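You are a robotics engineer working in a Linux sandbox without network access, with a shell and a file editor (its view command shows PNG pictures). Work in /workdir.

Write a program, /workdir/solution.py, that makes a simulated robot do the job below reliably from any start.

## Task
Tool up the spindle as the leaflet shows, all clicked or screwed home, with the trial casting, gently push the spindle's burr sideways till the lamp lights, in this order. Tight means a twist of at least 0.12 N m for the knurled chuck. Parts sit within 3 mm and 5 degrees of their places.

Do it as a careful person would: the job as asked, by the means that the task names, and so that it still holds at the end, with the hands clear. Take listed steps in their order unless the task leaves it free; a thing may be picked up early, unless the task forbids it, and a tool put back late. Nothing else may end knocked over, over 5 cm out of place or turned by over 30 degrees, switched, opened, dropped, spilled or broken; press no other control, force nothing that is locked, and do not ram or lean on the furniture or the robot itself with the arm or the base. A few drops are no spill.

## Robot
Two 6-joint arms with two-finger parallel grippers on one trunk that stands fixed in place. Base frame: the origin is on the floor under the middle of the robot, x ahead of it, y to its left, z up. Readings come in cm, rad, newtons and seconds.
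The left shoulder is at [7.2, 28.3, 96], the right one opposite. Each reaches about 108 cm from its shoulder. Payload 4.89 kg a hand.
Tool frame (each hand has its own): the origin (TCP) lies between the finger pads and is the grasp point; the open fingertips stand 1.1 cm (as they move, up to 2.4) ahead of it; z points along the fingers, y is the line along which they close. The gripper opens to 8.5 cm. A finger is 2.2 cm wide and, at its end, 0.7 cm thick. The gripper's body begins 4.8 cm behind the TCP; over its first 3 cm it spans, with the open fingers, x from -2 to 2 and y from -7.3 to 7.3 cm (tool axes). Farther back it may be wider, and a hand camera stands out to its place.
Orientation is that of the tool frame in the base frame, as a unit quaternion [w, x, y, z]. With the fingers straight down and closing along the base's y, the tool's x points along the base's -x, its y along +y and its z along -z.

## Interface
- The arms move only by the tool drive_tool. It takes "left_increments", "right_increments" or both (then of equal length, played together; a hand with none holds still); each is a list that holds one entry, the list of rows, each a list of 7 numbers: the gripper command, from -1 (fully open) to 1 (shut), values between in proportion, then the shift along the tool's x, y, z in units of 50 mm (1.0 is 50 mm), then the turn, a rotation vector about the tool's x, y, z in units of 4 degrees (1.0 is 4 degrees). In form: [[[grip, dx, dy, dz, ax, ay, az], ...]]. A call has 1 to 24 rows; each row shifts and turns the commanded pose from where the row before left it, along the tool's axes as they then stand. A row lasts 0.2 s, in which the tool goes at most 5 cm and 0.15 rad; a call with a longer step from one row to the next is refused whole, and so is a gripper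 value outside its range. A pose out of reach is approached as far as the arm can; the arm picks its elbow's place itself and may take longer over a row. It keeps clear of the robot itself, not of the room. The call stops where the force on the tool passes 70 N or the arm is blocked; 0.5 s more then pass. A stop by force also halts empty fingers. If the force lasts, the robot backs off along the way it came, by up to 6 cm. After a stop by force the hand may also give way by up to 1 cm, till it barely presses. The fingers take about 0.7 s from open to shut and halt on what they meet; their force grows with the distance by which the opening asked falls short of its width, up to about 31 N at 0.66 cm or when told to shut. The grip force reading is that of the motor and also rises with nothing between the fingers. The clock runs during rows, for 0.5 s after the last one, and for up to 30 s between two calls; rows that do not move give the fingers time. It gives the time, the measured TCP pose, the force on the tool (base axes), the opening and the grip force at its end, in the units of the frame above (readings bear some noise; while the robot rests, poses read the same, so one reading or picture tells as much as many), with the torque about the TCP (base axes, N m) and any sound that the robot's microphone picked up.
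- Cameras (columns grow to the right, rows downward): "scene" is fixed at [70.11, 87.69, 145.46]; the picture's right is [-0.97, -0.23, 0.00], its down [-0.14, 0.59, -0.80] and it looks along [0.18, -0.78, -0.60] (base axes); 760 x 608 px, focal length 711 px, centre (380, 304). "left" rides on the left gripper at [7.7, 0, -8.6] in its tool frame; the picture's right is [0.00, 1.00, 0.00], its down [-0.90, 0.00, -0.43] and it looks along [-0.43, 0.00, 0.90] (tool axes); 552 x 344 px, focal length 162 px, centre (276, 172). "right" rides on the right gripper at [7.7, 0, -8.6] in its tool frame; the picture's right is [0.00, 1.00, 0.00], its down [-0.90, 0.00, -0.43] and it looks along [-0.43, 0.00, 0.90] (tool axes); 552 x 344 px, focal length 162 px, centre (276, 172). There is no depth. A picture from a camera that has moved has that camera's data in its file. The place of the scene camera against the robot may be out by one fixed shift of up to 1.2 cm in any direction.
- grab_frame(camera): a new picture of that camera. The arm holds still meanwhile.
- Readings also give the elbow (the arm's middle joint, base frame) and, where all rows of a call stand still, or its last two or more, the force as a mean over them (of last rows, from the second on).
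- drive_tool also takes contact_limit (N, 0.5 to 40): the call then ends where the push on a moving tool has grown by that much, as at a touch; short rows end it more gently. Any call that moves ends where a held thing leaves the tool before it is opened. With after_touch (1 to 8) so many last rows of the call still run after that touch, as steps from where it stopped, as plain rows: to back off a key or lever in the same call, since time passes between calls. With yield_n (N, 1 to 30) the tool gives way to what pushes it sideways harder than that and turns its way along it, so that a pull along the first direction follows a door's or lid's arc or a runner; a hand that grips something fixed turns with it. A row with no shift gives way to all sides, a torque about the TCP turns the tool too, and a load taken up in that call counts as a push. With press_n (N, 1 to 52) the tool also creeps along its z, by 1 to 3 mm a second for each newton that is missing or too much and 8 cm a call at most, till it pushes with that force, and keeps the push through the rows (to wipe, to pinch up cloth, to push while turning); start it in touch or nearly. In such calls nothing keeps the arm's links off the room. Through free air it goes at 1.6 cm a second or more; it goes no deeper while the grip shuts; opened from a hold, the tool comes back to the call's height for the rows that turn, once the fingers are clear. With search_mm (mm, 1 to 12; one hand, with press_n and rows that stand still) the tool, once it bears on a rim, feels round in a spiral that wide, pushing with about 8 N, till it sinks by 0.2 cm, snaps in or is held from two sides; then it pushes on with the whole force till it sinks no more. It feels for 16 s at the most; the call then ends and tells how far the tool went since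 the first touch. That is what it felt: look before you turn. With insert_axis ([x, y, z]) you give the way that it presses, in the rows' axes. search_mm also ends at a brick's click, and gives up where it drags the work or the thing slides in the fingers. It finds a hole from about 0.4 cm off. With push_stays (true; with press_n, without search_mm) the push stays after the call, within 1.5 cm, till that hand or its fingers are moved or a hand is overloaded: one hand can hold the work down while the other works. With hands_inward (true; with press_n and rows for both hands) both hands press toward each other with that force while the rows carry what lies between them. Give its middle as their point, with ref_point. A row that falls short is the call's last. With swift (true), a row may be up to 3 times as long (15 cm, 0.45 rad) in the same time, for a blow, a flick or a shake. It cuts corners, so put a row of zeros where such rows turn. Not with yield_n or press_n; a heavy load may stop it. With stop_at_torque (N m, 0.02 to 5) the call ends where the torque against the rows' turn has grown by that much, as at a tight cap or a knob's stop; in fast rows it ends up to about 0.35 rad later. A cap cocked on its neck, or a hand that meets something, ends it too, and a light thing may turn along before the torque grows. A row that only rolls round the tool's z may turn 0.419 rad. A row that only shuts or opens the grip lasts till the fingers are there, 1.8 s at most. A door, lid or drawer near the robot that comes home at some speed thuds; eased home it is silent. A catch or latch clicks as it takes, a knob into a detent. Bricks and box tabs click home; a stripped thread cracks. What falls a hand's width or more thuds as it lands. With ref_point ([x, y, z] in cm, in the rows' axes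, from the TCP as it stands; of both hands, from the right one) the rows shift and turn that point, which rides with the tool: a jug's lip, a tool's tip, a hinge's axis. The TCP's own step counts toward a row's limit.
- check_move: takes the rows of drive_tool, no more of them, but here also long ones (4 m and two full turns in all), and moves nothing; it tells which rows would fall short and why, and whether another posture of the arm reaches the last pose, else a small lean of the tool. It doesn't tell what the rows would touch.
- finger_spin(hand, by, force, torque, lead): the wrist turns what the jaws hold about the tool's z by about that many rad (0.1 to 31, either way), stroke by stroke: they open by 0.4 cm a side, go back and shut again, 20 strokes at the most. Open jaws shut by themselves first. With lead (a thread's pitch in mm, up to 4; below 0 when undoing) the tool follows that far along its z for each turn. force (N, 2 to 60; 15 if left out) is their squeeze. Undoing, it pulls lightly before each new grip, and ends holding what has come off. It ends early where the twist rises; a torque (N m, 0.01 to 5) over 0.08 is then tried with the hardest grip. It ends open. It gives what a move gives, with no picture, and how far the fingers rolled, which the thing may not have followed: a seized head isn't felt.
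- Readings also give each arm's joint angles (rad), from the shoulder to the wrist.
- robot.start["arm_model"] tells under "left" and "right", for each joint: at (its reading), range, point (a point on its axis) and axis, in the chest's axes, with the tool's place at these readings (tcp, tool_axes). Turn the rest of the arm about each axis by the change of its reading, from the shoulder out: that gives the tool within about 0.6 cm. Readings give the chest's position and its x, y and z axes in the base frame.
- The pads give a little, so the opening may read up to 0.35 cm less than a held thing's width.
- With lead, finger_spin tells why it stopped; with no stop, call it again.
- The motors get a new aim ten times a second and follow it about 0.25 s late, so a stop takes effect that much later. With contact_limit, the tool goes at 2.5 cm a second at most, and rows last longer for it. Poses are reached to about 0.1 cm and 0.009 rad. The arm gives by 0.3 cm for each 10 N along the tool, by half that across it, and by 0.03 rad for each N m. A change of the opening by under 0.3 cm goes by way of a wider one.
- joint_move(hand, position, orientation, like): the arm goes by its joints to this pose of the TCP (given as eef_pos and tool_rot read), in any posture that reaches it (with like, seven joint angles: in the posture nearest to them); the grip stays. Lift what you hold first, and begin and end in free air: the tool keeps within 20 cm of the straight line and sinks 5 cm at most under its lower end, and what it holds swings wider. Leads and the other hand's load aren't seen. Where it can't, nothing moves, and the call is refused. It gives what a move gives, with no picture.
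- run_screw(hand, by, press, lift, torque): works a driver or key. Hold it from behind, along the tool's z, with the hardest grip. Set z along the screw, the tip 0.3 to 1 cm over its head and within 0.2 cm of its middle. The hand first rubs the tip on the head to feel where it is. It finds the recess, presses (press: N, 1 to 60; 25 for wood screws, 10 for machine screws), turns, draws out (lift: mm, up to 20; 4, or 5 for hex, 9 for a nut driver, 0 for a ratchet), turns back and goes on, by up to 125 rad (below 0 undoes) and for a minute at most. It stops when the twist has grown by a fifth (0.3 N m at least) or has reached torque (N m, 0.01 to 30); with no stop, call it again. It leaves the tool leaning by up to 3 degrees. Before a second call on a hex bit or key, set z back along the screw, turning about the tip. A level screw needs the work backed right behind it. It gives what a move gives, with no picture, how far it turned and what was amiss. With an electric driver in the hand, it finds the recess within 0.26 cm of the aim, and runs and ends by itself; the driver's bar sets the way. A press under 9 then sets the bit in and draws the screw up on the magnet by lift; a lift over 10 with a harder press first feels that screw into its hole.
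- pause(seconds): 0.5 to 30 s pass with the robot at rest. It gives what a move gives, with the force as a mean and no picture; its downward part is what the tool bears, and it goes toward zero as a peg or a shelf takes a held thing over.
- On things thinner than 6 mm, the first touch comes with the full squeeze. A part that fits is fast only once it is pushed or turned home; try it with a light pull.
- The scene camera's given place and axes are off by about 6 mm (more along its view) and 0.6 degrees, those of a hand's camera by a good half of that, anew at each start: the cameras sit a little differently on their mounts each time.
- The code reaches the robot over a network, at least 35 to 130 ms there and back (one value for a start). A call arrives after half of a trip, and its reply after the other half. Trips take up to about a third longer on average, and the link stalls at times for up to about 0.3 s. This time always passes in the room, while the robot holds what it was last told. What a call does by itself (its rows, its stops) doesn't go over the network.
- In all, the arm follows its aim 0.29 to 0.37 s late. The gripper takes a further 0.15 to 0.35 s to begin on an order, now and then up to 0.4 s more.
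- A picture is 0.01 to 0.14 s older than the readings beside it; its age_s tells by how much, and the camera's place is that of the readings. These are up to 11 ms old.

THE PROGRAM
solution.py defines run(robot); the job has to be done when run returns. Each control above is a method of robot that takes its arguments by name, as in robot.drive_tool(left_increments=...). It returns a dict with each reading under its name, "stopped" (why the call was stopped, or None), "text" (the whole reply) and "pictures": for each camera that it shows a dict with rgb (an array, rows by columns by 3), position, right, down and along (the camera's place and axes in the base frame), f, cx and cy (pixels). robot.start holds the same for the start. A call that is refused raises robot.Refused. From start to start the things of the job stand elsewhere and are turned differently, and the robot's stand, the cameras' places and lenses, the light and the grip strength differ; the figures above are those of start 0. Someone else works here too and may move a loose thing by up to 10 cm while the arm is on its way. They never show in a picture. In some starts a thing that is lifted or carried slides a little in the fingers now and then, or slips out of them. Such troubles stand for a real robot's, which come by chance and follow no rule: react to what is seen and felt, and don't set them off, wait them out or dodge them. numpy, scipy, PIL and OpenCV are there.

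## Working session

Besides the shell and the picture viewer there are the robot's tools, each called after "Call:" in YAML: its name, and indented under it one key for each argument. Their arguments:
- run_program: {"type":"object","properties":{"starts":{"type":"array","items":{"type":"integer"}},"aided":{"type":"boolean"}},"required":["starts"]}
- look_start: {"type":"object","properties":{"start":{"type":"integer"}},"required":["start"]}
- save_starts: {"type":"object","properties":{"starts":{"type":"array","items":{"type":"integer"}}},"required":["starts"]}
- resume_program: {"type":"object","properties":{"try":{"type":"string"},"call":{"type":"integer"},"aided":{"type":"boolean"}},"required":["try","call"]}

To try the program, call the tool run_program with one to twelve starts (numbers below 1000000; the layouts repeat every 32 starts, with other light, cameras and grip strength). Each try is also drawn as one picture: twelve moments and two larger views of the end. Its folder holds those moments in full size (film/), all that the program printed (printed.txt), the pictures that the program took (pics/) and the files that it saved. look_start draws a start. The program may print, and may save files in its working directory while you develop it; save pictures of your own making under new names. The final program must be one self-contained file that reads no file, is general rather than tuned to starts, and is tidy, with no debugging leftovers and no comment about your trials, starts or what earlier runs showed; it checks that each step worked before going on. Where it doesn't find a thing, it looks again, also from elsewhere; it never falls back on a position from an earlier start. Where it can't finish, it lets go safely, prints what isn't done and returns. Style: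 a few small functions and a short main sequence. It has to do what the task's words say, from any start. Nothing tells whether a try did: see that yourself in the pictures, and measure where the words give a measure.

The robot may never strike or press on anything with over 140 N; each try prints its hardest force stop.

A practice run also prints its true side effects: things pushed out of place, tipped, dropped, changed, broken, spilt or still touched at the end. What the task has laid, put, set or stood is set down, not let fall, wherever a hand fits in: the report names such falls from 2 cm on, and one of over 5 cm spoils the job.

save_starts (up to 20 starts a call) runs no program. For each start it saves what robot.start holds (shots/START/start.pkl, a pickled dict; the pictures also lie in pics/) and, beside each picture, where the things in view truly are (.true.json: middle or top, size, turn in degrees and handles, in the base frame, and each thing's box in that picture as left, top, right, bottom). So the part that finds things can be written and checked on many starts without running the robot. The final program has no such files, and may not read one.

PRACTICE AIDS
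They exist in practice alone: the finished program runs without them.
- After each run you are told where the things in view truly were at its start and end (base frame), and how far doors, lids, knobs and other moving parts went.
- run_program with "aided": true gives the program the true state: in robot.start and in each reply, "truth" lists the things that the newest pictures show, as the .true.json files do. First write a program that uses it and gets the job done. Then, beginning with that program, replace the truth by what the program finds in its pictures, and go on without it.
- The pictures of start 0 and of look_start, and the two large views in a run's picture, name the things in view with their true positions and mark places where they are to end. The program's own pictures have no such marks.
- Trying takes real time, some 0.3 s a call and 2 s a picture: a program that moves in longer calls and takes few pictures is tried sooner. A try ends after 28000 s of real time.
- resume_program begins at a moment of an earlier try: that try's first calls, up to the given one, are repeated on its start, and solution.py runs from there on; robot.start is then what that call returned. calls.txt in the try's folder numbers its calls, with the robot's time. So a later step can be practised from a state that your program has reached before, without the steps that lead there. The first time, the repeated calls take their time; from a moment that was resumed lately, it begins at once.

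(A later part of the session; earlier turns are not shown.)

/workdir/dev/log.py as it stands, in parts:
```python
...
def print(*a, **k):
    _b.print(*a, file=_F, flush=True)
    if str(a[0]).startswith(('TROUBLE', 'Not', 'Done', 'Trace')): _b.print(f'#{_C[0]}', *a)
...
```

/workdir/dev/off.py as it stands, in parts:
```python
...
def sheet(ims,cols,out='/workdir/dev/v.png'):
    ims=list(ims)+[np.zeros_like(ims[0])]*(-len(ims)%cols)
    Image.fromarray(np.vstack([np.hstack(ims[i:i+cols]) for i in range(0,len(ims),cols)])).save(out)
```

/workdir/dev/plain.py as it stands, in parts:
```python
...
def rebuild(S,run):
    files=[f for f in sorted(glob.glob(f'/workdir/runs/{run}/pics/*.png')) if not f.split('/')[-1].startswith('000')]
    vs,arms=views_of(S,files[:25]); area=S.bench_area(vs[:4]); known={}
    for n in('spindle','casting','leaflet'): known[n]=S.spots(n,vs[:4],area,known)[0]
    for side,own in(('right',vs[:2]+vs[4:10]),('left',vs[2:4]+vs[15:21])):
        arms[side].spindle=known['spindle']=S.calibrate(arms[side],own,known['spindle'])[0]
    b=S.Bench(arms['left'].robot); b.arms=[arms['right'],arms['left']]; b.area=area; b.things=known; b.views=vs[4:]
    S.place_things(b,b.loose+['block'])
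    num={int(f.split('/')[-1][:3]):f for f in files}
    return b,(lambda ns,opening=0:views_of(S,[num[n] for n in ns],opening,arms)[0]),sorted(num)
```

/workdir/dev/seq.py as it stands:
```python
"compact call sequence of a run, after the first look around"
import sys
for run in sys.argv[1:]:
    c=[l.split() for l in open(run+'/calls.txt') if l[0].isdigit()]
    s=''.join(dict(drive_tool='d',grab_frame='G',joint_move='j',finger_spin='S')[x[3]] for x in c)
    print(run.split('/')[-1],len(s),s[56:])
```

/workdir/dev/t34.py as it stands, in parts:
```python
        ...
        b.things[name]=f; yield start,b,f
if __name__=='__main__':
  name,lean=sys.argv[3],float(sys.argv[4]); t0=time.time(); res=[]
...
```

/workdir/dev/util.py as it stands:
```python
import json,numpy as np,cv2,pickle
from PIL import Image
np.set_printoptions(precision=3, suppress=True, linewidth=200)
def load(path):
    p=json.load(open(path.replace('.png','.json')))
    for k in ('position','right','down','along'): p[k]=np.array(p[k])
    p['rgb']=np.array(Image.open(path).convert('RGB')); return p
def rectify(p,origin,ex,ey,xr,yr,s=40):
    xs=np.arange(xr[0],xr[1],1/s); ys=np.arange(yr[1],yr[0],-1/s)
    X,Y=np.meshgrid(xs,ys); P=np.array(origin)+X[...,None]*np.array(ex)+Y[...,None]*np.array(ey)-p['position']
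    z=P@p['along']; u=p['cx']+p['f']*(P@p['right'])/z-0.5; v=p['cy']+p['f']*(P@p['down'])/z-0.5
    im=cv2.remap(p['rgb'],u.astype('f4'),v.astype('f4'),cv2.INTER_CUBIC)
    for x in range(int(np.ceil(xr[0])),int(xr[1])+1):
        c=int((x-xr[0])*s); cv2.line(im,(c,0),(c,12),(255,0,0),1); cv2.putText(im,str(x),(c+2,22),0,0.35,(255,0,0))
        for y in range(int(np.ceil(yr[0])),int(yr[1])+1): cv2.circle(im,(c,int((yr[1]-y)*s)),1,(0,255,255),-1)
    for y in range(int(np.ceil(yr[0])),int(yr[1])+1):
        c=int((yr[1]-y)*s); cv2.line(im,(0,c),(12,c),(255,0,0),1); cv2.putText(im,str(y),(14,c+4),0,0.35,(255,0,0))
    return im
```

Call:
run_program:
  starts: [156,157,158,159,160,161,162,163,164,165,166,167]

```text
start 156: the program ran to its end; ended at 554 s after 219 calls; force stops 0; side effects: none; picture: runs/066_start156/film.png
truly, at the start (base frame, cm): rubber boot middle [98.2, -0.9, 75.6], turned 156.0 degrees; clamp ring middle [93.2, 9.8, 74.5], turned -172.0 degrees; knurled chuck middle [84.5, -16.5, 75.6], turned -164.0 degrees; round burr middle [90.8, 22.5, 76.4], turned -53.0 degrees; trial casting middle [89.1, 38.1, 76.3], turned 67.0 degrees; test spindle middle [80.0, 13.0, 79.4], turned -90.0 degrees; test spindle nose middle [80.0, 13.0, 88.5], turned to 0.0 degrees (shut -4.0, open 4.0); test spindle gimbal middle [80.0, 13.0, 84.6], turned to 0.0 degrees (shut -4.0, open 4.0); barrel burr middle [91.5, -20.0, 76.8], turned -90.0 degrees; tapered burr middle [91.5, -12.0, 76.9], turned -90.0 degrees
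truly, at the end (base frame, cm): rubber boot middle [80.0, 13.0, 85.5], turned 161.0 degrees; clamp ring middle [80.0, 13.0, 84.5], turned -173.0 degrees; knurled chuck middle [80.0, 13.0, 93.5], turned -137.0 degrees; round burr middle [80.0, 13.0, 95.7], turned -73.0 degrees; trial casting middle [89.2, 38.1, 76.3], turned 68.0 degrees; test spindle middle [80.0, 13.0, 79.4], turned -90.0 degrees
truly, parts that move: test spindle nose turns from -4 (shut) to 4 (open) degrees: 0 at the start, -0.1 to 0 on the way, -0 at the end; test spindle gimbal turns from -4 (shut) to 4 (open) degrees: 0 at the start, -0.4 to 1.2 on the way, -0.1 at the end

start 157: the program ran to its end; ended at 678 s after 293 calls; force stops 0; side effects: none; picture: runs/066_start157/film.png
truly, at the start (base frame, cm): rubber boot middle [88.5, 5.0, 75.6], turned 167.0 degrees; clamp ring middle [94.6, -9.7, 74.5], turned -146.0 degrees; knurled chuck middle [85.9, 11.7, 75.6], turned -54.0 degrees; round burr middle [85.5, -9.7, 76.4], turned -64.0 degrees; trial casting middle [74.0, 38.3, 76.3], turned 153.0 degrees; test spindle middle [75.0, 8.0, 79.4], turned -90.0 degrees; test spindle nose middle [75.0, 8.0, 88.5], turned to 0.0 degrees (shut -4.0, open 4.0); barrel burr middle [86.5, -25.0, 76.8], turned -90.0 degrees; test spindle gimbal middle [75.0, 8.0, 84.6], turned to 0.0 degrees (shut -4.0, open 4.0); tapered burr middle [86.5, -17.0, 76.9], turned -90.0 degrees
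truly, at the end (base frame, cm): rubber boot middle [75.0, 8.0, 85.5], turned 167.0 degrees; clamp ring middle [75.0, 8.0, 84.5], turned -147.0 degrees; knurled chuck middle [75.0, 8.0, 93.5], turned -45.0 degrees; round burr middle [75.0, 8.0, 95.7], turned -44.0 degrees; trial casting middle [74.0, 38.3, 76.3], turned 153.0 degrees; test spindle middle [75.0, 8.0, 79.4], turned -90.0 degrees
truly, parts that move: test spindle nose turns from -4 (shut) to 4 (open) degrees: 0 at the start, -0.2 to 0.4 on the way, -0 at the end; test spindle gimbal turns from -4 (shut) to 4 (open) degrees: 0 at the start, -0.2 to 1 on the way, -0 at the end

start 158: the program ran to its end; ended at 682 s after 294 calls; force stops 0; side effects: none; picture: runs/066_start158/film.png
truly, at the start (base frame, cm): rubber boot middle [98.2, -26.5, 75.6], turned 69.0 degrees; clamp ring middle [88.9, -8.0, 74.5], turned 177.0 degrees; knurled chuck middle [83.0, -16.7, 75.6], turned 152.0 degrees; round burr middle [76.2, -22.1, 76.4], turned -59.0 degrees; trial casting middle [83.8, 27.8, 76.3], turned 121.0 degrees; test spindle middle [75.0, -2.0, 79.4], turned -90.0 degrees; test spindle nose middle [75.0, -2.0, 88.5], turned to 0.0 degrees (shut -4.0, open 4.0); test spindle gimbal middle [75.0, -2.0, 84.6], turned to 0.0 degrees (shut -4.0, open 4.0)
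truly, at the end (base frame, cm): rubber boot middle [75.0, -2.0, 85.5], turned 72.0 degrees; clamp ring middle [75.0, -2.0, 84.5], turned -163.0 degrees; knurled chuck middle [75.0, -2.0, 93.5], turned 152.0 degrees; round burr middle [75.0, -2.0, 95.7], turned -39.0 degrees; trial casting middle [83.7, 27.7, 76.3], turned 121.0 degrees; test spindle middle [75.0, -2.0, 79.4], turned -90.0 degrees
truly, parts that move: test spindle nose turns from -4 (shut) to 4 (open) degrees: 0 at the start, -0.2 to 0.3 on the way, -0 at the end; test spindle gimbal turns from -4 (shut) to 4 (open) degrees: 0 at the start, -0.3 to 1 on the way, -0 at the end

start 159: the program ran to its end; ended at 540 s after 220 calls; force stops 0; side effects: none; picture: runs/066_start159/film.png
truly, at the start (base frame, cm): rubber boot middle [79.8, -21.6, 75.6], turned -129.0 degrees; clamp ring middle [99.0, 4.9, 74.5], turned -109.0 degrees; knurled chuck middle [92.2, -27.5, 75.6], turned 51.0 degrees; round burr middle [80.5, -7.6, 76.4], turned -129.0 degrees; trial casting middle [78.3, 27.8, 76.3], turned 162.0 degrees; test spindle middle [75.0, 8.0, 79.4], turned -90.0 degrees; test spindle nose middle [75.0, 8.0, 88.5], turned to 0.0 degrees (shut -4.0, open 4.0); barrel burr middle [86.5, -25.0, 76.8], turned -90.0 degrees; tapered burr middle [86.5, -17.0, 76.9], turned -90.0 degrees
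truly, at the end (base frame, cm): rubber boot middle [75.0, 8.0, 85.5], turned -99.0 degrees; clamp ring middle [75.0, 8.0, 84.5], turned -107.0 degrees; knurled chuck middle [75.0, 8.0, 93.5], turned 56.0 degrees; round burr middle [75.0, 8.0, 95.7], turned -109.0 degrees; trial casting middle [78.3, 27.9, 76.3], turned 161.0 degrees; test spindle middle [75.0, 8.0, 79.4], turned -90.0 degrees
truly, parts that move: test spindle nose turns from -4 (shut) to 4 (open) degrees: 0 at the start, -0.4 to 0.2 on the way, 0 at the end; test spindle gimbal turns from -4 (shut) to 4 (open) degrees: 0 at the start, 0 to 1.5 on the way, 1.5 at the end

start 160: the program ran to its end; ended at 532 s after 219 calls; force stops 0; side effects: none; picture: runs/066_start160/film.png
truly, at the start (base frame, cm): rubber boot middle [72.2, -27.5, 75.6], turned -175.0 degrees; clamp ring middle [72.8, -14.9, 74.5], turned 118.0 degrees; knurled chuck middle [97.0, 13.2, 75.6], turned -36.0 degrees; round burr middle [90.0, 15.4, 76.4], turned 91.0 degrees; trial casting middle [85.8, 27.5, 76.3], turned 173.0 degrees; test spindle middle [80.0, 8.0, 79.4], turned -90.0 degrees; test spindle nose middle [80.0, 8.0, 88.5], turned to 0.0 degrees (shut -4.0, open 4.0); test spindle gimbal middle [80.0, 8.0, 84.6], turned to 0.0 degrees (shut -4.0, open 4.0)
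truly, at the end (base frame, cm): rubber boot middle [80.0, 8.0, 85.5], turned -145.0 degrees; clamp ring middle [80.0, 8.0, 84.5], turned 138.0 degrees; knurled chuck middle [80.0, 8.0, 93.5], turned -40.0 degrees; round burr middle [80.0, 8.0, 95.7], turned 90.0 degrees; trial casting middle [85.7, 27.4, 76.3], turned 173.0 degrees; test spindle middle [80.0, 8.0, 79.4], turned -90.0 degrees
truly, parts that move: test spindle nose turns from -4 (shut) to 4 (open) degrees: 0 at the start, -0.2 to 0.2 on the way, -0 at the end; test spindle gimbal turns from -4 (shut) to 4 (open) degrees: 0 at the start, -0.3 to 1.2 on the way, -0.1 at the end

start 161: the program ran to its end; ended at 533 s after 217 calls; force stops 0; side effects: none; picture: runs/066_start161/film.png
truly, at the start (base frame, cm): rubber boot middle [75.3, -12.7, 75.6], turned 40.0 degrees; clamp ring middle [95.4, -8.4, 74.5], turned -51.0 degrees; knurled chuck middle [66.3, -28.7, 75.6], turned -77.0 degrees; round burr middle [74.2, -25.1, 76.4], turned -161.0 degrees; trial casting middle [74.0, 26.6, 76.3], turned 179.0 degrees; test spindle middle [75.0, 8.0, 79.4], turned -90.0 degrees; test spindle nose middle [75.0, 8.0, 88.5], turned to 0.0 degrees (shut -4.0, open 4.0); test spindle gimbal middle [75.0, 8.0, 84.6], turned to 0.0 degrees (shut -4.0, open 4.0); barrel burr middle [86.5, -25.0, 76.8], turned -90.0 degrees; tapered burr middle [86.5, -17.0, 76.9], turned -90.0 degrees
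truly, at the end (base frame, cm): rubber boot middle [75.0, 8.0, 85.5], turned 60.0 degrees; clamp ring middle [75.0, 8.0, 84.5], turned -51.0 degrees; knurled chuck middle [75.0, 8.0, 93.5], turned -47.0 degrees; round burr middle [75.0, 8.0, 95.7], turned -131.0 degrees; trial casting middle [73.9, 26.5, 76.3], turned 179.0 degrees; test spindle middle [75.0, 8.0, 79.4], turned -90.0 degrees
truly, parts that move: test spindle nose turns from -4 (shut) to 4 (open) degrees: 0 at the start, -0.2 to 0.3 on the way, -0 at the end; test spindle gimbal turns from -4 (shut) to 4 (open) degrees: 0 at the start, -0.4 to 1.1 on the way, -0.1 at the end

start 162: the program ran to its end; ended at 784 s after 336 calls; force stops 0; side effects: none; picture: runs/066_start162/film.png
truly, at the start (base frame, cm): rubber boot middle [99.9, -12.0, 75.6], turned 36.0 degrees; clamp ring middle [72.5, -34.9, 74.5], turned -151.0 degrees; knurled chuck middle [98.0, -21.9, 75.6], turned 8.0 degrees; round burr middle [92.9, -33.2, 75.6], turned -81.0 degrees; trial casting middle [90.0, 38.1, 76.3], turned -176.0 degrees; test spindle middle [80.0, 3.0, 79.4], turned -90.0 degrees; test spindle nose middle [80.0, 3.0, 88.5], turned to 0.0 degrees (shut -4.0, open 4.0); test spindle gimbal middle [80.0, 3.0, 84.6], turned to 0.0 degrees (shut -4.0, open 4.0); barrel burr middle [91.5, -30.0, 76.8], turned -90.0 degrees; tapered burr middle [91.5, -22.0, 76.9], turned -90.0 degrees
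truly, at the end (base frame, cm): rubber boot middle [80.0, 3.0, 85.5], turned 37.0 degrees; clamp ring middle [80.0, 3.0, 84.5], turned -112.0 degrees; knurled chuck middle [80.0, 3.0, 93.5], turned 12.0 degrees; round burr middle [80.0, 3.0, 95.7], turned 121.0 degrees; trial casting middle [90.1, 38.2, 76.3], turned -175.0 degrees; test spindle middle [80.0, 3.0, 79.4], turned -90.0 degrees
truly, parts that move: test spindle nose turns from -4 (shut) to 4 (open) degrees: 0 at the start, -0.4 to 0.2 on the way, -0 at the end; test spindle gimbal turns from -4 (shut) to 4 (open) degrees: 0 at the start, -0.2 to 1 on the way, -0 at the end

start 163: the program ran to its end; ended at 582 s after 244 calls; force stops 0; side effects: none; picture: runs/066_start163/film.png
truly, at the start (base frame, cm): rubber boot middle [73.7, -36.8, 75.6], turned 129.0 degrees; clamp ring middle [87.0, -45.6, 74.5], turned -104.0 degrees; knurled chuck middle [107.0, -32.9, 75.6], turned 116.0 degrees; round burr middle [84.6, -16.3, 76.4], turned -100.0 degrees; trial casting middle [86.5, 23.7, 76.3], turned 26.0 degrees; test spindle middle [80.0, -2.0, 79.4], turned -90.0 degrees; test spindle nose middle [80.0, -2.0, 88.5], turned to 0.0 degrees (shut -4.0, open 4.0); test spindle gimbal middle [80.0, -2.0, 84.6], turned to 0.0 degrees (shut -4.0, open 4.0); barrel burr middle [91.5, -35.0, 76.8], turned -90.0 degrees; tapered burr middle [91.5, -27.0, 76.9], turned -90.0 degrees
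truly, at the end (base frame, cm): rubber boot middle [80.0, -2.0, 85.5], turned 169.0 degrees; clamp ring middle [80.0, -2.0, 84.5], turned -64.0 degrees; knurled chuck middle [80.0, -2.0, 93.5], turned 147.0 degrees; round burr middle [80.0, -2.0, 95.7], turned -100.0 degrees; trial casting middle [85.0, 18.5, 76.3], turned 26.0 degrees; test spindle middle [80.0, -2.0, 79.4], turned -90.0 degrees
truly, parts that move: test spindle nose turns from -4 (shut) to 4 (open) degrees: 0 at the start, -0.3 to 0.2 on the way, -0 at the end; test spindle gimbal turns from -4 (shut) to 4 (open) degrees: 0 at the start, -0.3 to 1.1 on the way, -0.1 at the end

start 164: the program ran to its end; ended at 575 s after 259 calls; force stops 0; side effects: none; picture: runs/066_start164/film.png
truly, at the start (base frame, cm): rubber boot middle [72.0, -26.1, 75.6], turned -24.0 degrees; clamp ring middle [90.1, -3.7, 74.5], turned -95.0 degrees; knurled chuck middle [79.1, -32.5, 75.6], turned 74.0 degrees; round burr middle [85.1, -24.0, 76.4], turned 161.0 degrees; trial casting middle [86.1, 22.9, 76.3], turned -116.0 degrees; test spindle middle [75.0, -2.0, 79.4], turned -90.0 degrees; test spindle nose middle [75.0, -2.0, 88.5], turned to 0.0 degrees (shut -4.0, open 4.0); test spindle gimbal middle [75.0, -2.0, 84.6], turned to 0.0 degrees (shut -4.0, open 4.0); barrel burr middle [86.5, -35.0, 76.8], turned -90.0 degrees; tapered burr middle [86.5, -27.0, 76.9], turned -90.0 degrees
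truly, at the end (base frame, cm): rubber boot middle [75.0, -2.0, 85.5], turned 6.0 degrees; clamp ring middle [75.0, -2.0, 84.5], turned -89.0 degrees; knurled chuck middle [75.0, -2.0, 93.5], turned 128.0 degrees; round burr middle [75.0, -2.0, 95.7], turned 161.0 degrees; trial casting middle [85.9, 23.1, 76.3], turned -116.0 degrees; test spindle middle [75.0, -2.0, 79.4], turned -90.0 degrees
truly, parts that move: test spindle nose turns from -4 (shut) to 4 (open) degrees: 0 at the start, -0.3 to 0.3 on the way, -0 at the end; test spindle gimbal turns from -4 (shut) to 4 (open) degrees: 0 at the start, -0.7 to 1.1 on the way, -0 at the end

start 165: the program ran to its end; ended at 681 s after 279 calls; force stops 0; side effects: none; picture: runs/066_start165/film.png
truly, at the start (base frame, cm): rubber boot middle [77.5, -16.7, 75.6], turned -59.0 degrees; clamp ring middle [92.2, 5.1, 74.5], turned -7.0 degrees; knurled chuck middle [98.5, 2.1, 75.6], turned -174.0 degrees; round burr middle [78.0, 2.4, 76.4], turned 5.0 degrees; trial casting middle [81.6, 44.6, 76.3], turned -50.0 degrees; test spindle middle [80.0, 18.0, 79.4], turned -90.0 degrees; test spindle nose middle [80.0, 18.0, 88.5], turned to 0.0 degrees (shut -4.0, open 4.0); test spindle gimbal middle [80.0, 18.0, 84.6], turned to 0.0 degrees (shut -4.0, open 4.0)
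truly, at the end (base frame, cm): rubber boot middle [80.0, 18.0, 85.5], turned -29.0 degrees; clamp ring middle [80.0, 18.0, 84.5], turned -8.0 degrees; knurled chuck middle [80.0, 18.0, 93.5], turned -170.0 degrees; round burr middle [80.0, 18.0, 95.7], turned 5.0 degrees; trial casting middle [81.7, 44.6, 76.3], turned -51.0 degrees; test spindle middle [80.0, 18.0, 79.4], turned -90.0 degrees
truly, parts that move: test spindle nose turns from -4 (shut) to 4 (open) degrees: 0 at the start, -0.4 to 0.5 on the way, -0 at the end; test spindle gimbal turns from -4 (shut) to 4 (open) degrees: 0 at the start, -0.5 to 1.1 on the way, -0 at the end

start 166: the program ran to its end; ended at 527 s after 216 calls; force stops 0; side effects: none; picture: runs/066_start166/film.png
truly, at the start (base frame, cm): rubber boot middle [71.7, -35.3, 75.6], turned -40.0 degrees; clamp ring middle [93.5, 2.3, 74.5], turned -124.0 degrees; knurled chuck middle [93.7, -15.1, 75.6], turned -132.0 degrees; round burr middle [63.9, -5.7, 76.4], turned 78.0 degrees; trial casting middle [81.9, 30.2, 76.3], turned 27.0 degrees; test spindle middle [75.0, 8.0, 79.4], turned -90.0 degrees; test spindle nose middle [75.0, 8.0, 88.5], turned to 0.0 degrees (shut -4.0, open 4.0); barrel burr middle [86.5, -25.0, 76.8], turned -90.0 degrees; tapered burr middle [86.5, -17.0, 76.9], turned -90.0 degrees
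truly, at the end (base frame, cm): rubber boot middle [75.0, 8.0, 85.5], turned 0.0 degrees; clamp ring middle [75.0, 8.0, 84.5], turned -114.0 degrees; knurled chuck middle [75.0, 8.0, 93.5], turned -109.0 degrees; round burr middle [75.0, 8.0, 95.7], turned 88.0 degrees; trial casting middle [82.0, 30.2, 76.3], turned 27.0 degrees; test spindle middle [75.0, 8.0, 79.4], turned -90.0 degrees
truly, parts that move: test spindle nose turns from -4 (shut) to 4 (open) degrees: 0 at the start, -0.3 to 0.4 on the way, -0 at the end; test spindle gimbal turns from -4 (shut) to 4 (open) degrees: 0 at the start, -0.3 to 1.1 on the way, 1.1 at the end

start 167: the program ran to its end; ended at 599 s after 257 calls; force stops 0; side effects: none; picture: runs/066_start167/film.png
truly, at the start (base frame, cm): rubber boot middle [76.9, -21.0, 75.6], turned -50.0 degrees; clamp ring middle [95.5, 1.4, 74.5], turned 107.0 degrees; knurled chuck middle [77.1, -8.6, 75.6], turned -15.0 degrees; round burr middle [77.3, -2.4, 76.4], turned -37.0 degrees; trial casting middle [79.9, 40.0, 76.3], turned -88.0 degrees; test spindle middle [80.0, 13.0, 79.4], turned -90.0 degrees; test spindle nose middle [80.0, 13.0, 88.5], turned to 0.0 degrees (shut -4.0, open 4.0); barrel burr middle [91.5, -20.0, 76.8], turned -90.0 degrees; test spindle gimbal middle [80.0, 13.0, 84.6], turned to 0.0 degrees (shut -4.0, open 4.0)
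truly, at the end (base frame, cm): rubber boot middle [80.0, 13.0, 85.5], turned -21.0 degrees; clamp ring middle [80.0, 13.0, 84.5], turned 115.0 degrees; knurled chuck middle [80.0, 13.0, 93.5], turned 10.0 degrees; round burr middle [80.0, 13.0, 95.7], turned -37.0 degrees; trial casting middle [79.9, 39.9, 76.3], turned -88.0 degrees; test spindle middle [80.0, 13.0, 79.4], turned -90.0 degrees
truly, parts that move: test spindle nose turns from -4 (shut) to 4 (open) degrees: 0 at the start, -0.4 to 0.1 on the way, 0 at the end; test spindle gimbal turns from -4 (shut) to 4 (open) degrees: 0 at the start, -0.2 to 1.3 on the way, -0.1 at the end
```

```bash
cd /workdir; cp solution.py dev/solution_066.py; cp -r src src_old10; wc -c runs/066_*/printed.txt | tail -13; python3 dev/seq.py runs/066_*; cat dev/ends.py; python3 dev/ends.py runs/066_*
```

```text
0 runs/066_start156/printed.txt
0 runs/066_start157/printed.txt
0 runs/066_start158/printed.txt
0 runs/066_start159/printed.txt
0 runs/066_start160/printed.txt
0 runs/066_start161/printed.txt
0 runs/066_start162/printed.txt
0 runs/066_start163/printed.txt
0 runs/066_start164/printed.txt
0 runs/066_start165/printed.txt
0 runs/066_start166/printed.txt
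0 runs/066_start167/printed.txt
0 total
066_start156 219 GdGddddddGdGdGjddGdddjjddddddddddddddGdGdGjddGddddjdddjddjjdddddddddGdGdGjddGdddjjddddjjddddddddjjdSSdddddGdGdGjddGdddjjddddddddGdGdGjddGddGddGdddGdddddddddddddddd
066_start157 293 GdGdddddGdGdGjddGddjjddddddddddddddGdGdGjddddddddddGdGdGdGdGdddGdGdGdGdddddGdGdGjddGddddjddjddjjddddddddGdGdGjddGddjjddddjjdddddddjjdSSdddddGdGdGjddGdddjjddddddddGdGdGjddGddGddGddddddddddddGdGdGdGdGddGdGdGdGddGdGdGjddGddGdddddddddddddddd
066_start158 294 dGdddddGdGdGjddGdddjjddddddddddddGdGdGjddGdddjdddjdddjjddddddddGdGdGjddGdddjjddddjjdddddddjjdSSddddddGdGdGjddGdddjjddddddddGdGdGjddGdddddddddddGdGdGdGdGdddGdGdGdGddGdGdGjddGdddGddGdddddddddddGdGdGdGdGddGdGdGdGddGdGdGjddGdGdddddddddddddddd
066_start159 220 GdGddddddGdGdGjddGdddjjdddddddddddddGdGdGjddGddddjdddjdddjjdddddddddGdGdGjddGdddjjddddjjdddddddddjjdSSdddddGdGdGjddGdddjjddddddddGdGdGjddGddGddGdddGdddddddddddddddd
066_start160 219 GdGdddddGdGdGjddGdddjjdddddddddddddddddGdGdGjddGddddjdddjdddjjddddddddGdGdGjddGdddjjddddjjdddddddjjdSSdddddGdGdGjddGdddjjdddddddddGdGdGjddGdGddGddGdddddddddddddddd
066_start161 217 GdGdddddGdGdGjddGdddjjddddddddddddddGdGdGjddGddddjdddjddjjdddddddddGdGdGjddGdddjjddddjjddddddddjjdSSddddddGdGdGjddGdddjjddddddddGdGdGjddGdGddGddGdddddddddddddddd
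066_start162 336 GdGddddddGdddddddGdGdGdGdGddddGdGdGdGddddddGdGdGjddGdddjjddddddddddddddGdGdGjddGddddjdddjdddjjdddddddddGdGdGjddGdddjjddddjjdddddddddjjdSSdddddGdGdGjddGddddddddddGdGdGdGdGddGdGdGdGddddGdGdGjddddddddddGdGdGdGdGdddGddGdGdGddddGdGdGjddGdddjjddddddddGdGdGjddGddGddGdddGdddddddddddddddd
066_start163 244 dGddddddGdGdGjddGdddjjddddddddddddGdGdGjddGddddjdddjdddjjdddddddGdGdGjddGdddjjddddjjddddddddjjdSSdddddGdGdGjddGdddjjddddddddGddddddddGdGdGdGdGdddGdGdGdGdddGdGdGjddGdGddGddGdddddddddddddddd
066_start164 259 dGddddddGdGdGjddGdddjjddddddddddddGdGdGjddGddGddddddddddddGdGdGdGdGdddGdGdGdGdddddGdGdGjddGddddjdddjdddjjdddddddGdGdGjddGdddjjddddjjdddddddjjdSSddddGdGdGjddGdddjjddddddddGdGdGjddGdGddGddGdddddddddddddddd
066_start165 279 dGdddddGdddddddGdGdGdGdGdddddGdGdGdGdddddGdGdGjddGdddjjddddddddddddddGdGdGjddGdddjdddjdddjjddddddddGdGdGjddGdddjjddddjjdddddddddjjdSSdddddGdGdGjddGdddjjdddddddddGdGdGjddGdddGddGdddGdddddddddddddddGdGdGdGdGddGdGddGdGdddddddd
066_start166 216 GdGddddddGdGdGjddGdddjjdddddddddddddGdGdGjddGddddjdddjdddjjddddddddGdGdGjddGdddjjddddjjddddddddjjdSSdddddGdGdGjddGdddjjddddddddGdGdGjddGdGddGddGdddddddddddddddd
066_start167 257 dGdGddddddGdGdGjddGdddjjddddddddddddGdGdGjddGdddddddddGdGdGdGdGddddGdGdGdGdddddGdGdGjddGddddjdddjdddjjdddddddGdGdGjddGdddjjddddjjdddddddjjdSSdddddGdGdGjddGdddjjddddddddGdGdGjddGdGddGddGdddddddddddddddd
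from off import *
ims=[]
for run in sys.argv[1:]:
    f=sorted(glob.glob(run+'/film/*.png'))[-1]; im=np.array(Image.open(f).convert('RGB')); im=cv2.resize(im,(456,365),interpolation=cv2.INTER_AREA)
    cv2.putText(im,run.split('start')[-1],(4,20),0,0.7,(255,255,0),2); ims.append(im)
sheet(ims,4)
```

View /workdir/dev/v.png

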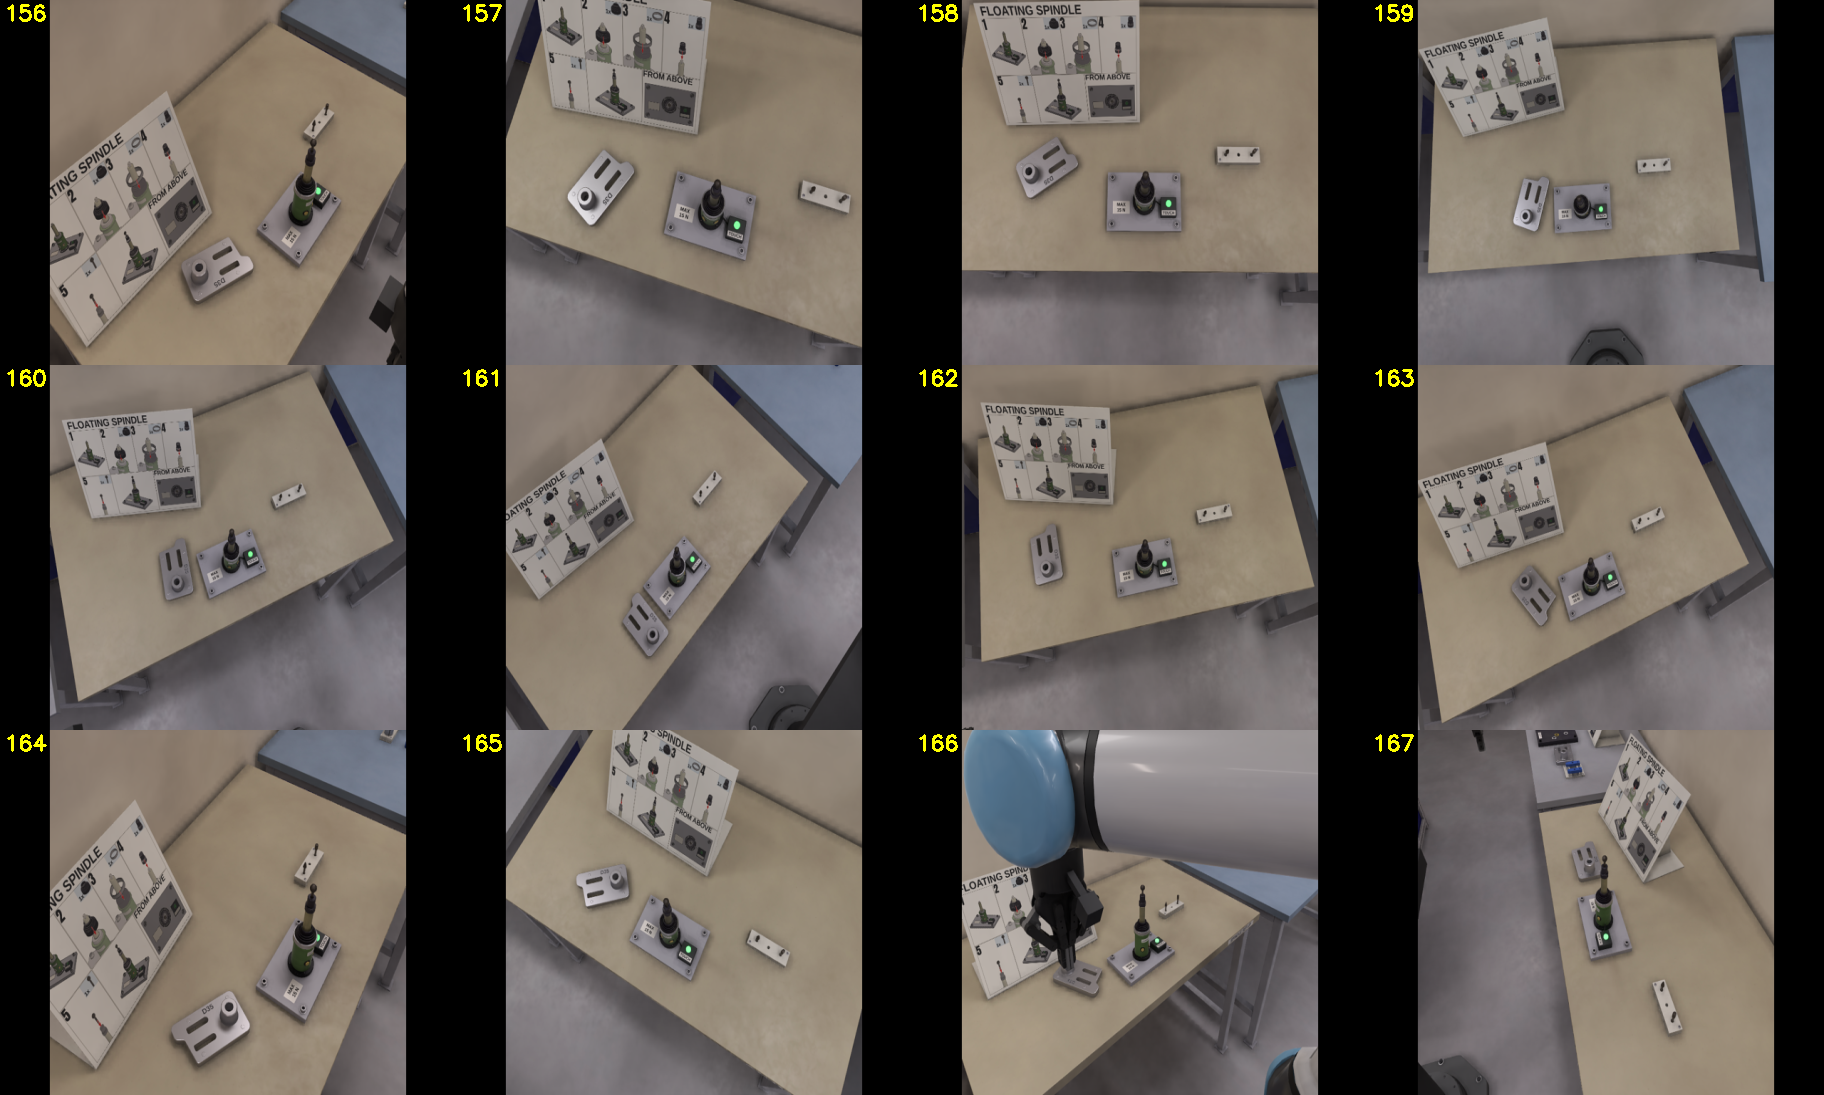

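```bash
cd /workdir; cat dev/seq.py; python3 - <<'E'
for k in (157,158,162,163,164,165,167):
    L=[l.split() for l in open(f'/workdir/runs/066_start{k}/calls.txt')]
    s=''
    for l in L:
        n=int(l[0]); c={'grab_frame':f' {n} ','drive_tool':'d','joint_move':'j','finger_spin':'S'}[l[3]]
        if n>66: s+=c
    print(k,s)
E
```

```text
"compact call sequence of a run, after the first look around"
import sys
for run in sys.argv[1:]:
    c=[l.split() for l in open(run+'/calls.txt') if l[0].isdigit()]
    s=''.join(dict(drive_tool='d',grab_frame='G',joint_move='j',finger_spin='S')[x[3]] for x in c)
    print(run.split('/')[-1],len(s),s[56:])
157  67 d 69 jdd 73 ddjjdddddddddddddd 92 d 94 d 96 jdddddddddd 108 d 110 d 112 d 114 d 116 ddd 120 d 122 d 124 d 126 ddddd 132 d 134 d 136 jdd 140 ddddjddjddjjdddddddd 161 d 163 d 165 jdd 169 ddjjddddjjdddddddjjdSSddddd 197 d 199 d 201 jdd 205 dddjjdddddddd 219 d 221 d 223 jdd 227 dd 230 dd 233 dddddddddddd 246 d 248 d 250 d 252 d 254 dd 257 d 259 d 261 d 263 dd 266 d 268 d 270 jdd 274 dd 277 dddddddddddddddd
158 d 68 jdd 72 dddjjdddddddddddd 90 d 92 d 94 jdd 98 dddjdddjdddjjdddddddd 120 d 122 d 124 jdd 128 dddjjddddjjdddddddjjdSSdddddd 158 d 160 d 162 jdd 166 dddjjdddddddd 180 d 182 d 184 jdd 188 ddddddddddd 200 d 202 d 204 d 206 d 208 ddd 212 d 214 d 216 d 218 dd 221 d 223 d 225 jdd 229 ddd 233 dd 236 ddddddddddd 248 d 250 d 252 d 254 d 256 dd 259 d 261 d 263 d 265 dd 268 d 270 d 272 jdd 276 d 278 dddddddddddddddd
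162 ddddddd 74 d 76 d 78 d 80 d 82 dddd 87 d 89 d 91 d 93 dddddd 100 d 102 d 104 jdd 108 dddjjdddddddddddddd 128 d 130 d 132 jdd 136 ddddjdddjdddjjddddddddd 160 d 162 d 164 jdd 168 dddjjddddjjdddddddddjjdSSddddd 199 d 201 d 203 jdd 207 dddddddddd 218 d 220 d 222 d 224 d 226 dd 229 d 231 d 233 d 235 dddd 240 d 242 d 244 jdddddddddd 256 d 258 d 260 d 262 d 264 ddd 268 dd 271 d 273 d 275 dddd 280 d 282 d 284 jdd 288 dddjjdddddddd 302 d 304 d 306 jdd 310 dd 313 dd 316 ddd 320 dddddddddddddddd
163  67 d 69 jdd 73 dddjjdddddddddddd 91 d 93 d 95 jdd 99 ddddjdddjdddjjddddddd 121 d 123 d 125 jdd 129 dddjjddddjjddddddddjjdSSddddd 159 d 161 d 163 jdd 167 dddjjdddddddd 181 dddddddd 190 d 192 d 194 d 196 d 198 ddd 202 d 204 d 206 d 208 ddd 212 d 214 d 216 jdd 220 d 222 dd 225 dd 228 dddddddddddddddd
164  67 d 69 jdd 73 dddjjdddddddddddd 91 d 93 d 95 jdd 99 dd 102 dddddddddddd 115 d 117 d 119 d 121 d 123 ddd 127 d 129 d 131 d 133 ddddd 139 d 141 d 143 jdd 147 ddddjdddjdddjjddddddd 169 d 171 d 173 jdd 177 dddjjddddjjdddddddjjdSSdddd 205 d 207 d 209 jdd 213 dddjjdddddddd 227 d 229 d 231 jdd 235 d 237 dd 240 dd 243 dddddddddddddddd
165 ddddd 72 d 74 d 76 d 78 d 80 ddddd 86 d 88 d 90 d 92 ddddd 98 d 100 d 102 jdd 106 dddjjdddddddddddddd 126 d 128 d 130 jdd 134 dddjdddjdddjjdddddddd 156 d 158 d 160 jdd 164 dddjjddddjjdddddddddjjdSSddddd 195 d 197 d 199 jdd 203 dddjjddddddddd 218 d 220 d 222 jdd 226 ddd 230 dd 233 ddd 237 ddddddddddddddd 253 d 255 d 257 d 259 d 261 dd 264 d 266 dd 269 d 271 dddddddd
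167  67 d 69 d 71 jdd 75 dddjjdddddddddddd 93 d 95 d 97 jdd 101 ddddddddd 111 d 113 d 115 d 117 d 119 dddd 124 d 126 d 128 d 130 ddddd 136 d 138 d 140 jdd 144 ddddjdddjdddjjddddddd 166 d 168 d 170 jdd 174 dddjjddddjjdddddddjjdSSddddd 203 d 205 d 207 jdd 211 dddjjdddddddd 225 d 227 d 229 jdd 233 d 235 dd 238 dd 241 dddddddddddddddd
```

```bash
cd /workdir/dev; cat > t44.py <<'E'
from off import *
ims=[]
for k,ns in ((164,(95,99,102)),(157,(96,136,140)),(167,(97,101,140))):
    for n in ns:
        f=glob.glob(f'/workdir/runs/066_start{k}/pics/{n:03d}_*.png')[0]; im=np.array(Image.open(f).convert('RGB')); j=json.load(open(f[:-4]+'.json'))
        cv2.putText(im,f"{k} {n} {np.round(j['position'],1)} {np.round(j['along'],2)}",(4,16),0,0.5,(255,255,0),1); ims.append(im)
sheet(ims,3)
E
python3 t44.py; for k in 157 164 167; do sed -n 96,106p ../runs/066_start$k/calls.txt | awk '{printf "%s:%s ",$1,$2}'; echo; done
```

```text
96:200.4 97:201.4 98:203.4 99:204.6 100:205.7 101:207.2 102:210.3 103:211.9 104:212.8 105:213.8 106:214.7 
96:181.6 97:183.6 98:184.6 99:184.7 100:185.7 101:187.5 102:187.6 103:189.9 104:190.8 105:193.4 106:196.1 
96:190.6 97:190.7 98:191.7 99:193.8 100:195.0 101:195.1 102:199.4 103:200.3 104:201.9 105:203.2 106:204.8 Traceback (most recent call last):
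  File "/workdir/dev/t44.py", line 5, in <module>
    f=glob.glob(f'/workdir/runs/066_start{k}/pics/{n:03d}_*.png')[0]; im=np.array(Image.open(f).convert('RGB')); j=json.load(open(f[:-4]+'.json'))
      ~~~~~~~~~~~~~~~~~~~~~~~~~~~~~~~~~~~~~~~~~~~~~~~~~~~~~~~~~~~^^^
IndexError: list index out of range
```

View /workdir/dev/v.png

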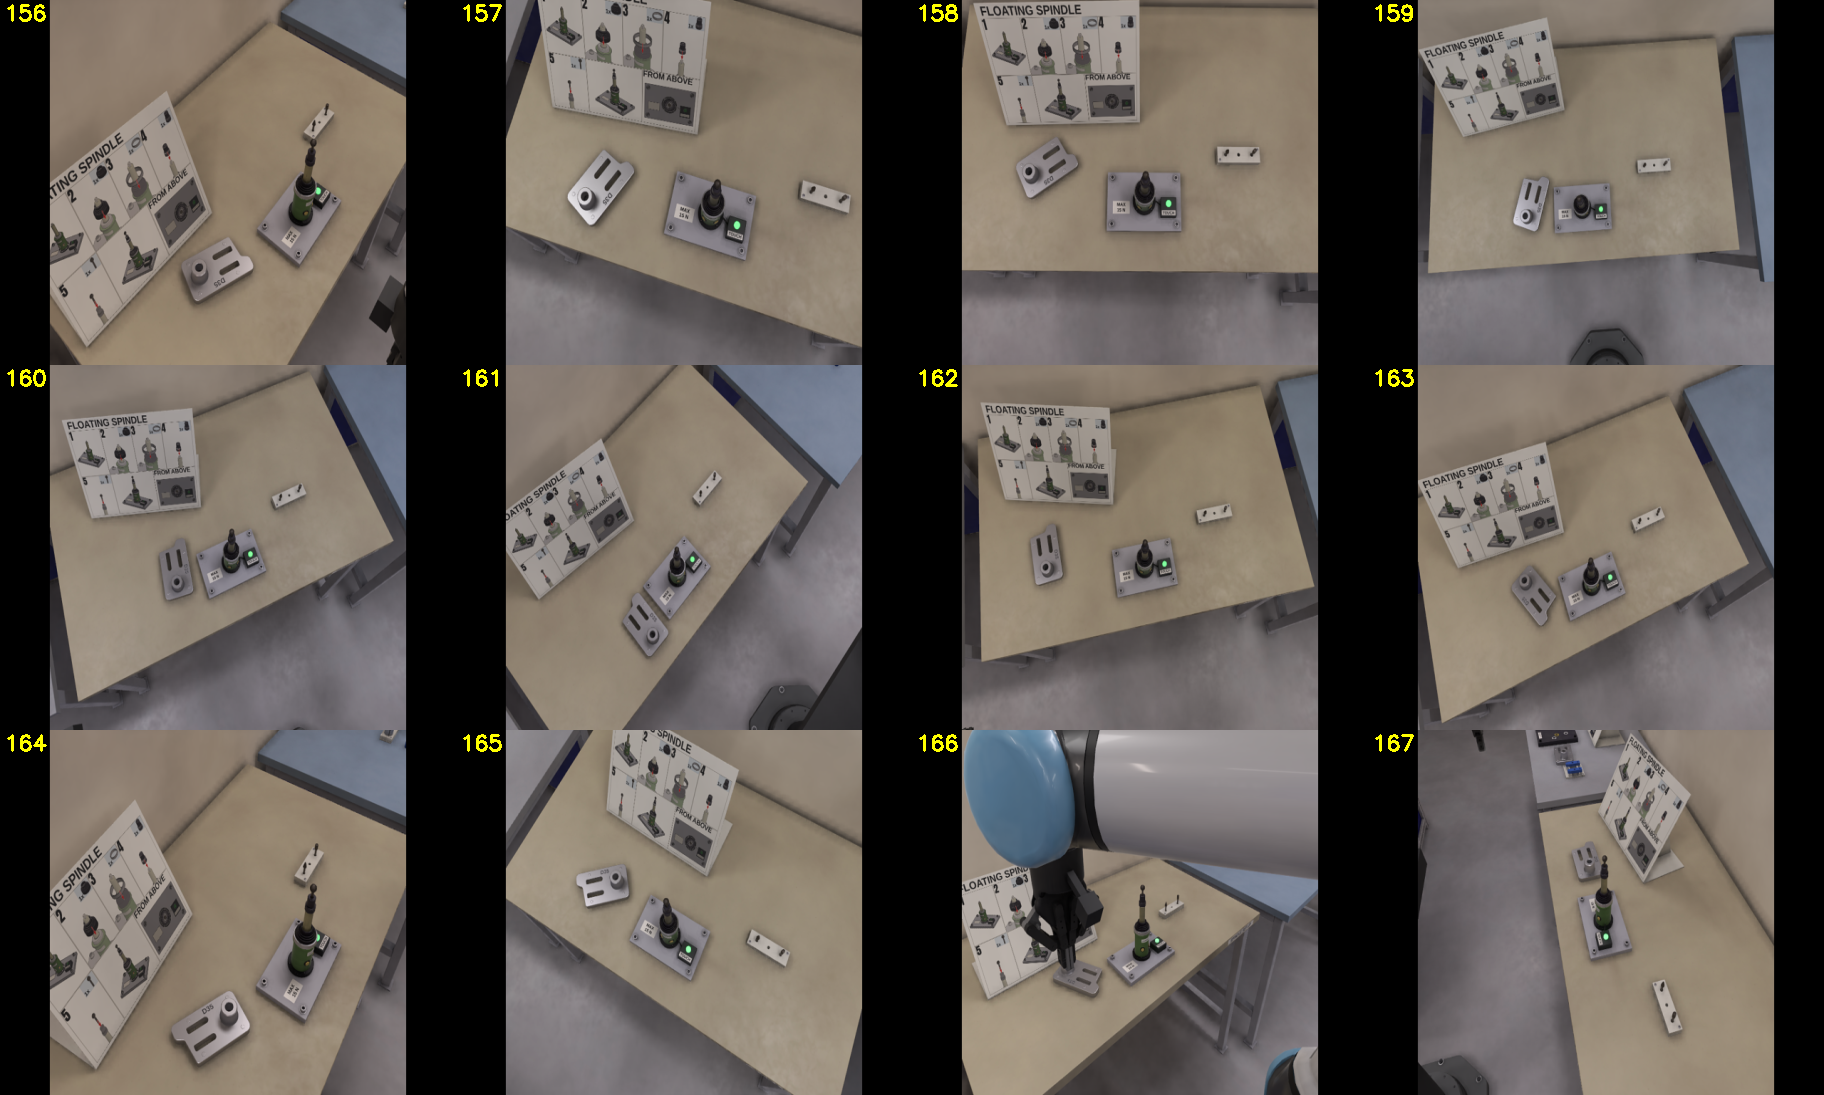

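```bash
cd /workdir; for k in 157 164 167; do ls runs/066_start$k/pics | grep png | sed 's/_.*//' | tr '\n' ' '; echo; done; ls runs/066_start164; ls runs/066_start164/film
```

```text
000 000 000 005 008 012 014 020 022 025 029 032 034 036 039 041 043 046 050 053 055 059 062 064 068 071 073 075 083 085 088 092 115 118 120 133 135 138 140 142 147 149 151 153 160 162 165 169 193 195 197 201 233 235 237 241 257 259 261 265 268 271 285 287 289 292 294 297 299 301 303 306 308 310 315 318 
000 000 000 005 008 012 014 020 022 025 029 032 034 036 039 041 043 046 050 052 054 058 061 063 066 068 070 073 082 084 087 091 113 115 117 122 125 140 142 144 147 149 154 156 158 160 167 169 171 176 201 203 205 209 242 244 246 250 265 267 270 274 276 279 282 
000 000 000 005 008 012 014 020 022 025 029 032 034 037 039 041 044 046 050 053 055 059 062 064 068 072 074 077 086 088 091 095 117 119 122 126 137 140 142 144 146 152 154 157 159 166 168 170 175 200 202 204 208 242 244 246 250 266 268 270 274 276 279 283 
calls.txt
film
film.png
pics
printed.txt
solution.py
00_0s.png
01_28s.png
02_49s.png
03_77s.png
04_106s.png
05_143s.png
06_173s.png
07_215s.png
08_275s.png
09_342s.png
10_470s.png
11_575s.png
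```

```bash
cd /workdir/dev; cat > bycall.py <<'E'
"bycall.py PREFIX start:call,call ...: the pictures taken at these calls"
from off import *
def pic(run,n):
    G=[int(l.split()[0]) for l in open(f'/workdir/runs/{run}/calls.txt') if 'grab' in l]
    return [f for f in sorted(glob.glob(f'/workdir/runs/{run}/pics/*.png')) if '/000_' not in f][G.index(n)]
if __name__=='__main__':
    ims=[]
    for a in sys.argv[2:]:
        k,ns=a.split(':')
        for n in map(int,ns.split(',')):
            f=pic(f'{sys.argv[1]}_start{k}',n); im=np.array(Image.open(f).convert('RGB')); j=json.load(open(f[:-4]+'.json'))
            cv2.putText(im,f"{k} {n} {np.round(j['position'],1)} {np.round(j['along'],2)}",(4,16),0,0.5,(255,255,0),1); ims.append(im)
    sheet(ims,3)
E
python3 bycall.py 066 164:95,99,102 157:96,136,140 167:97,101,140
```

```text
(no output)
```

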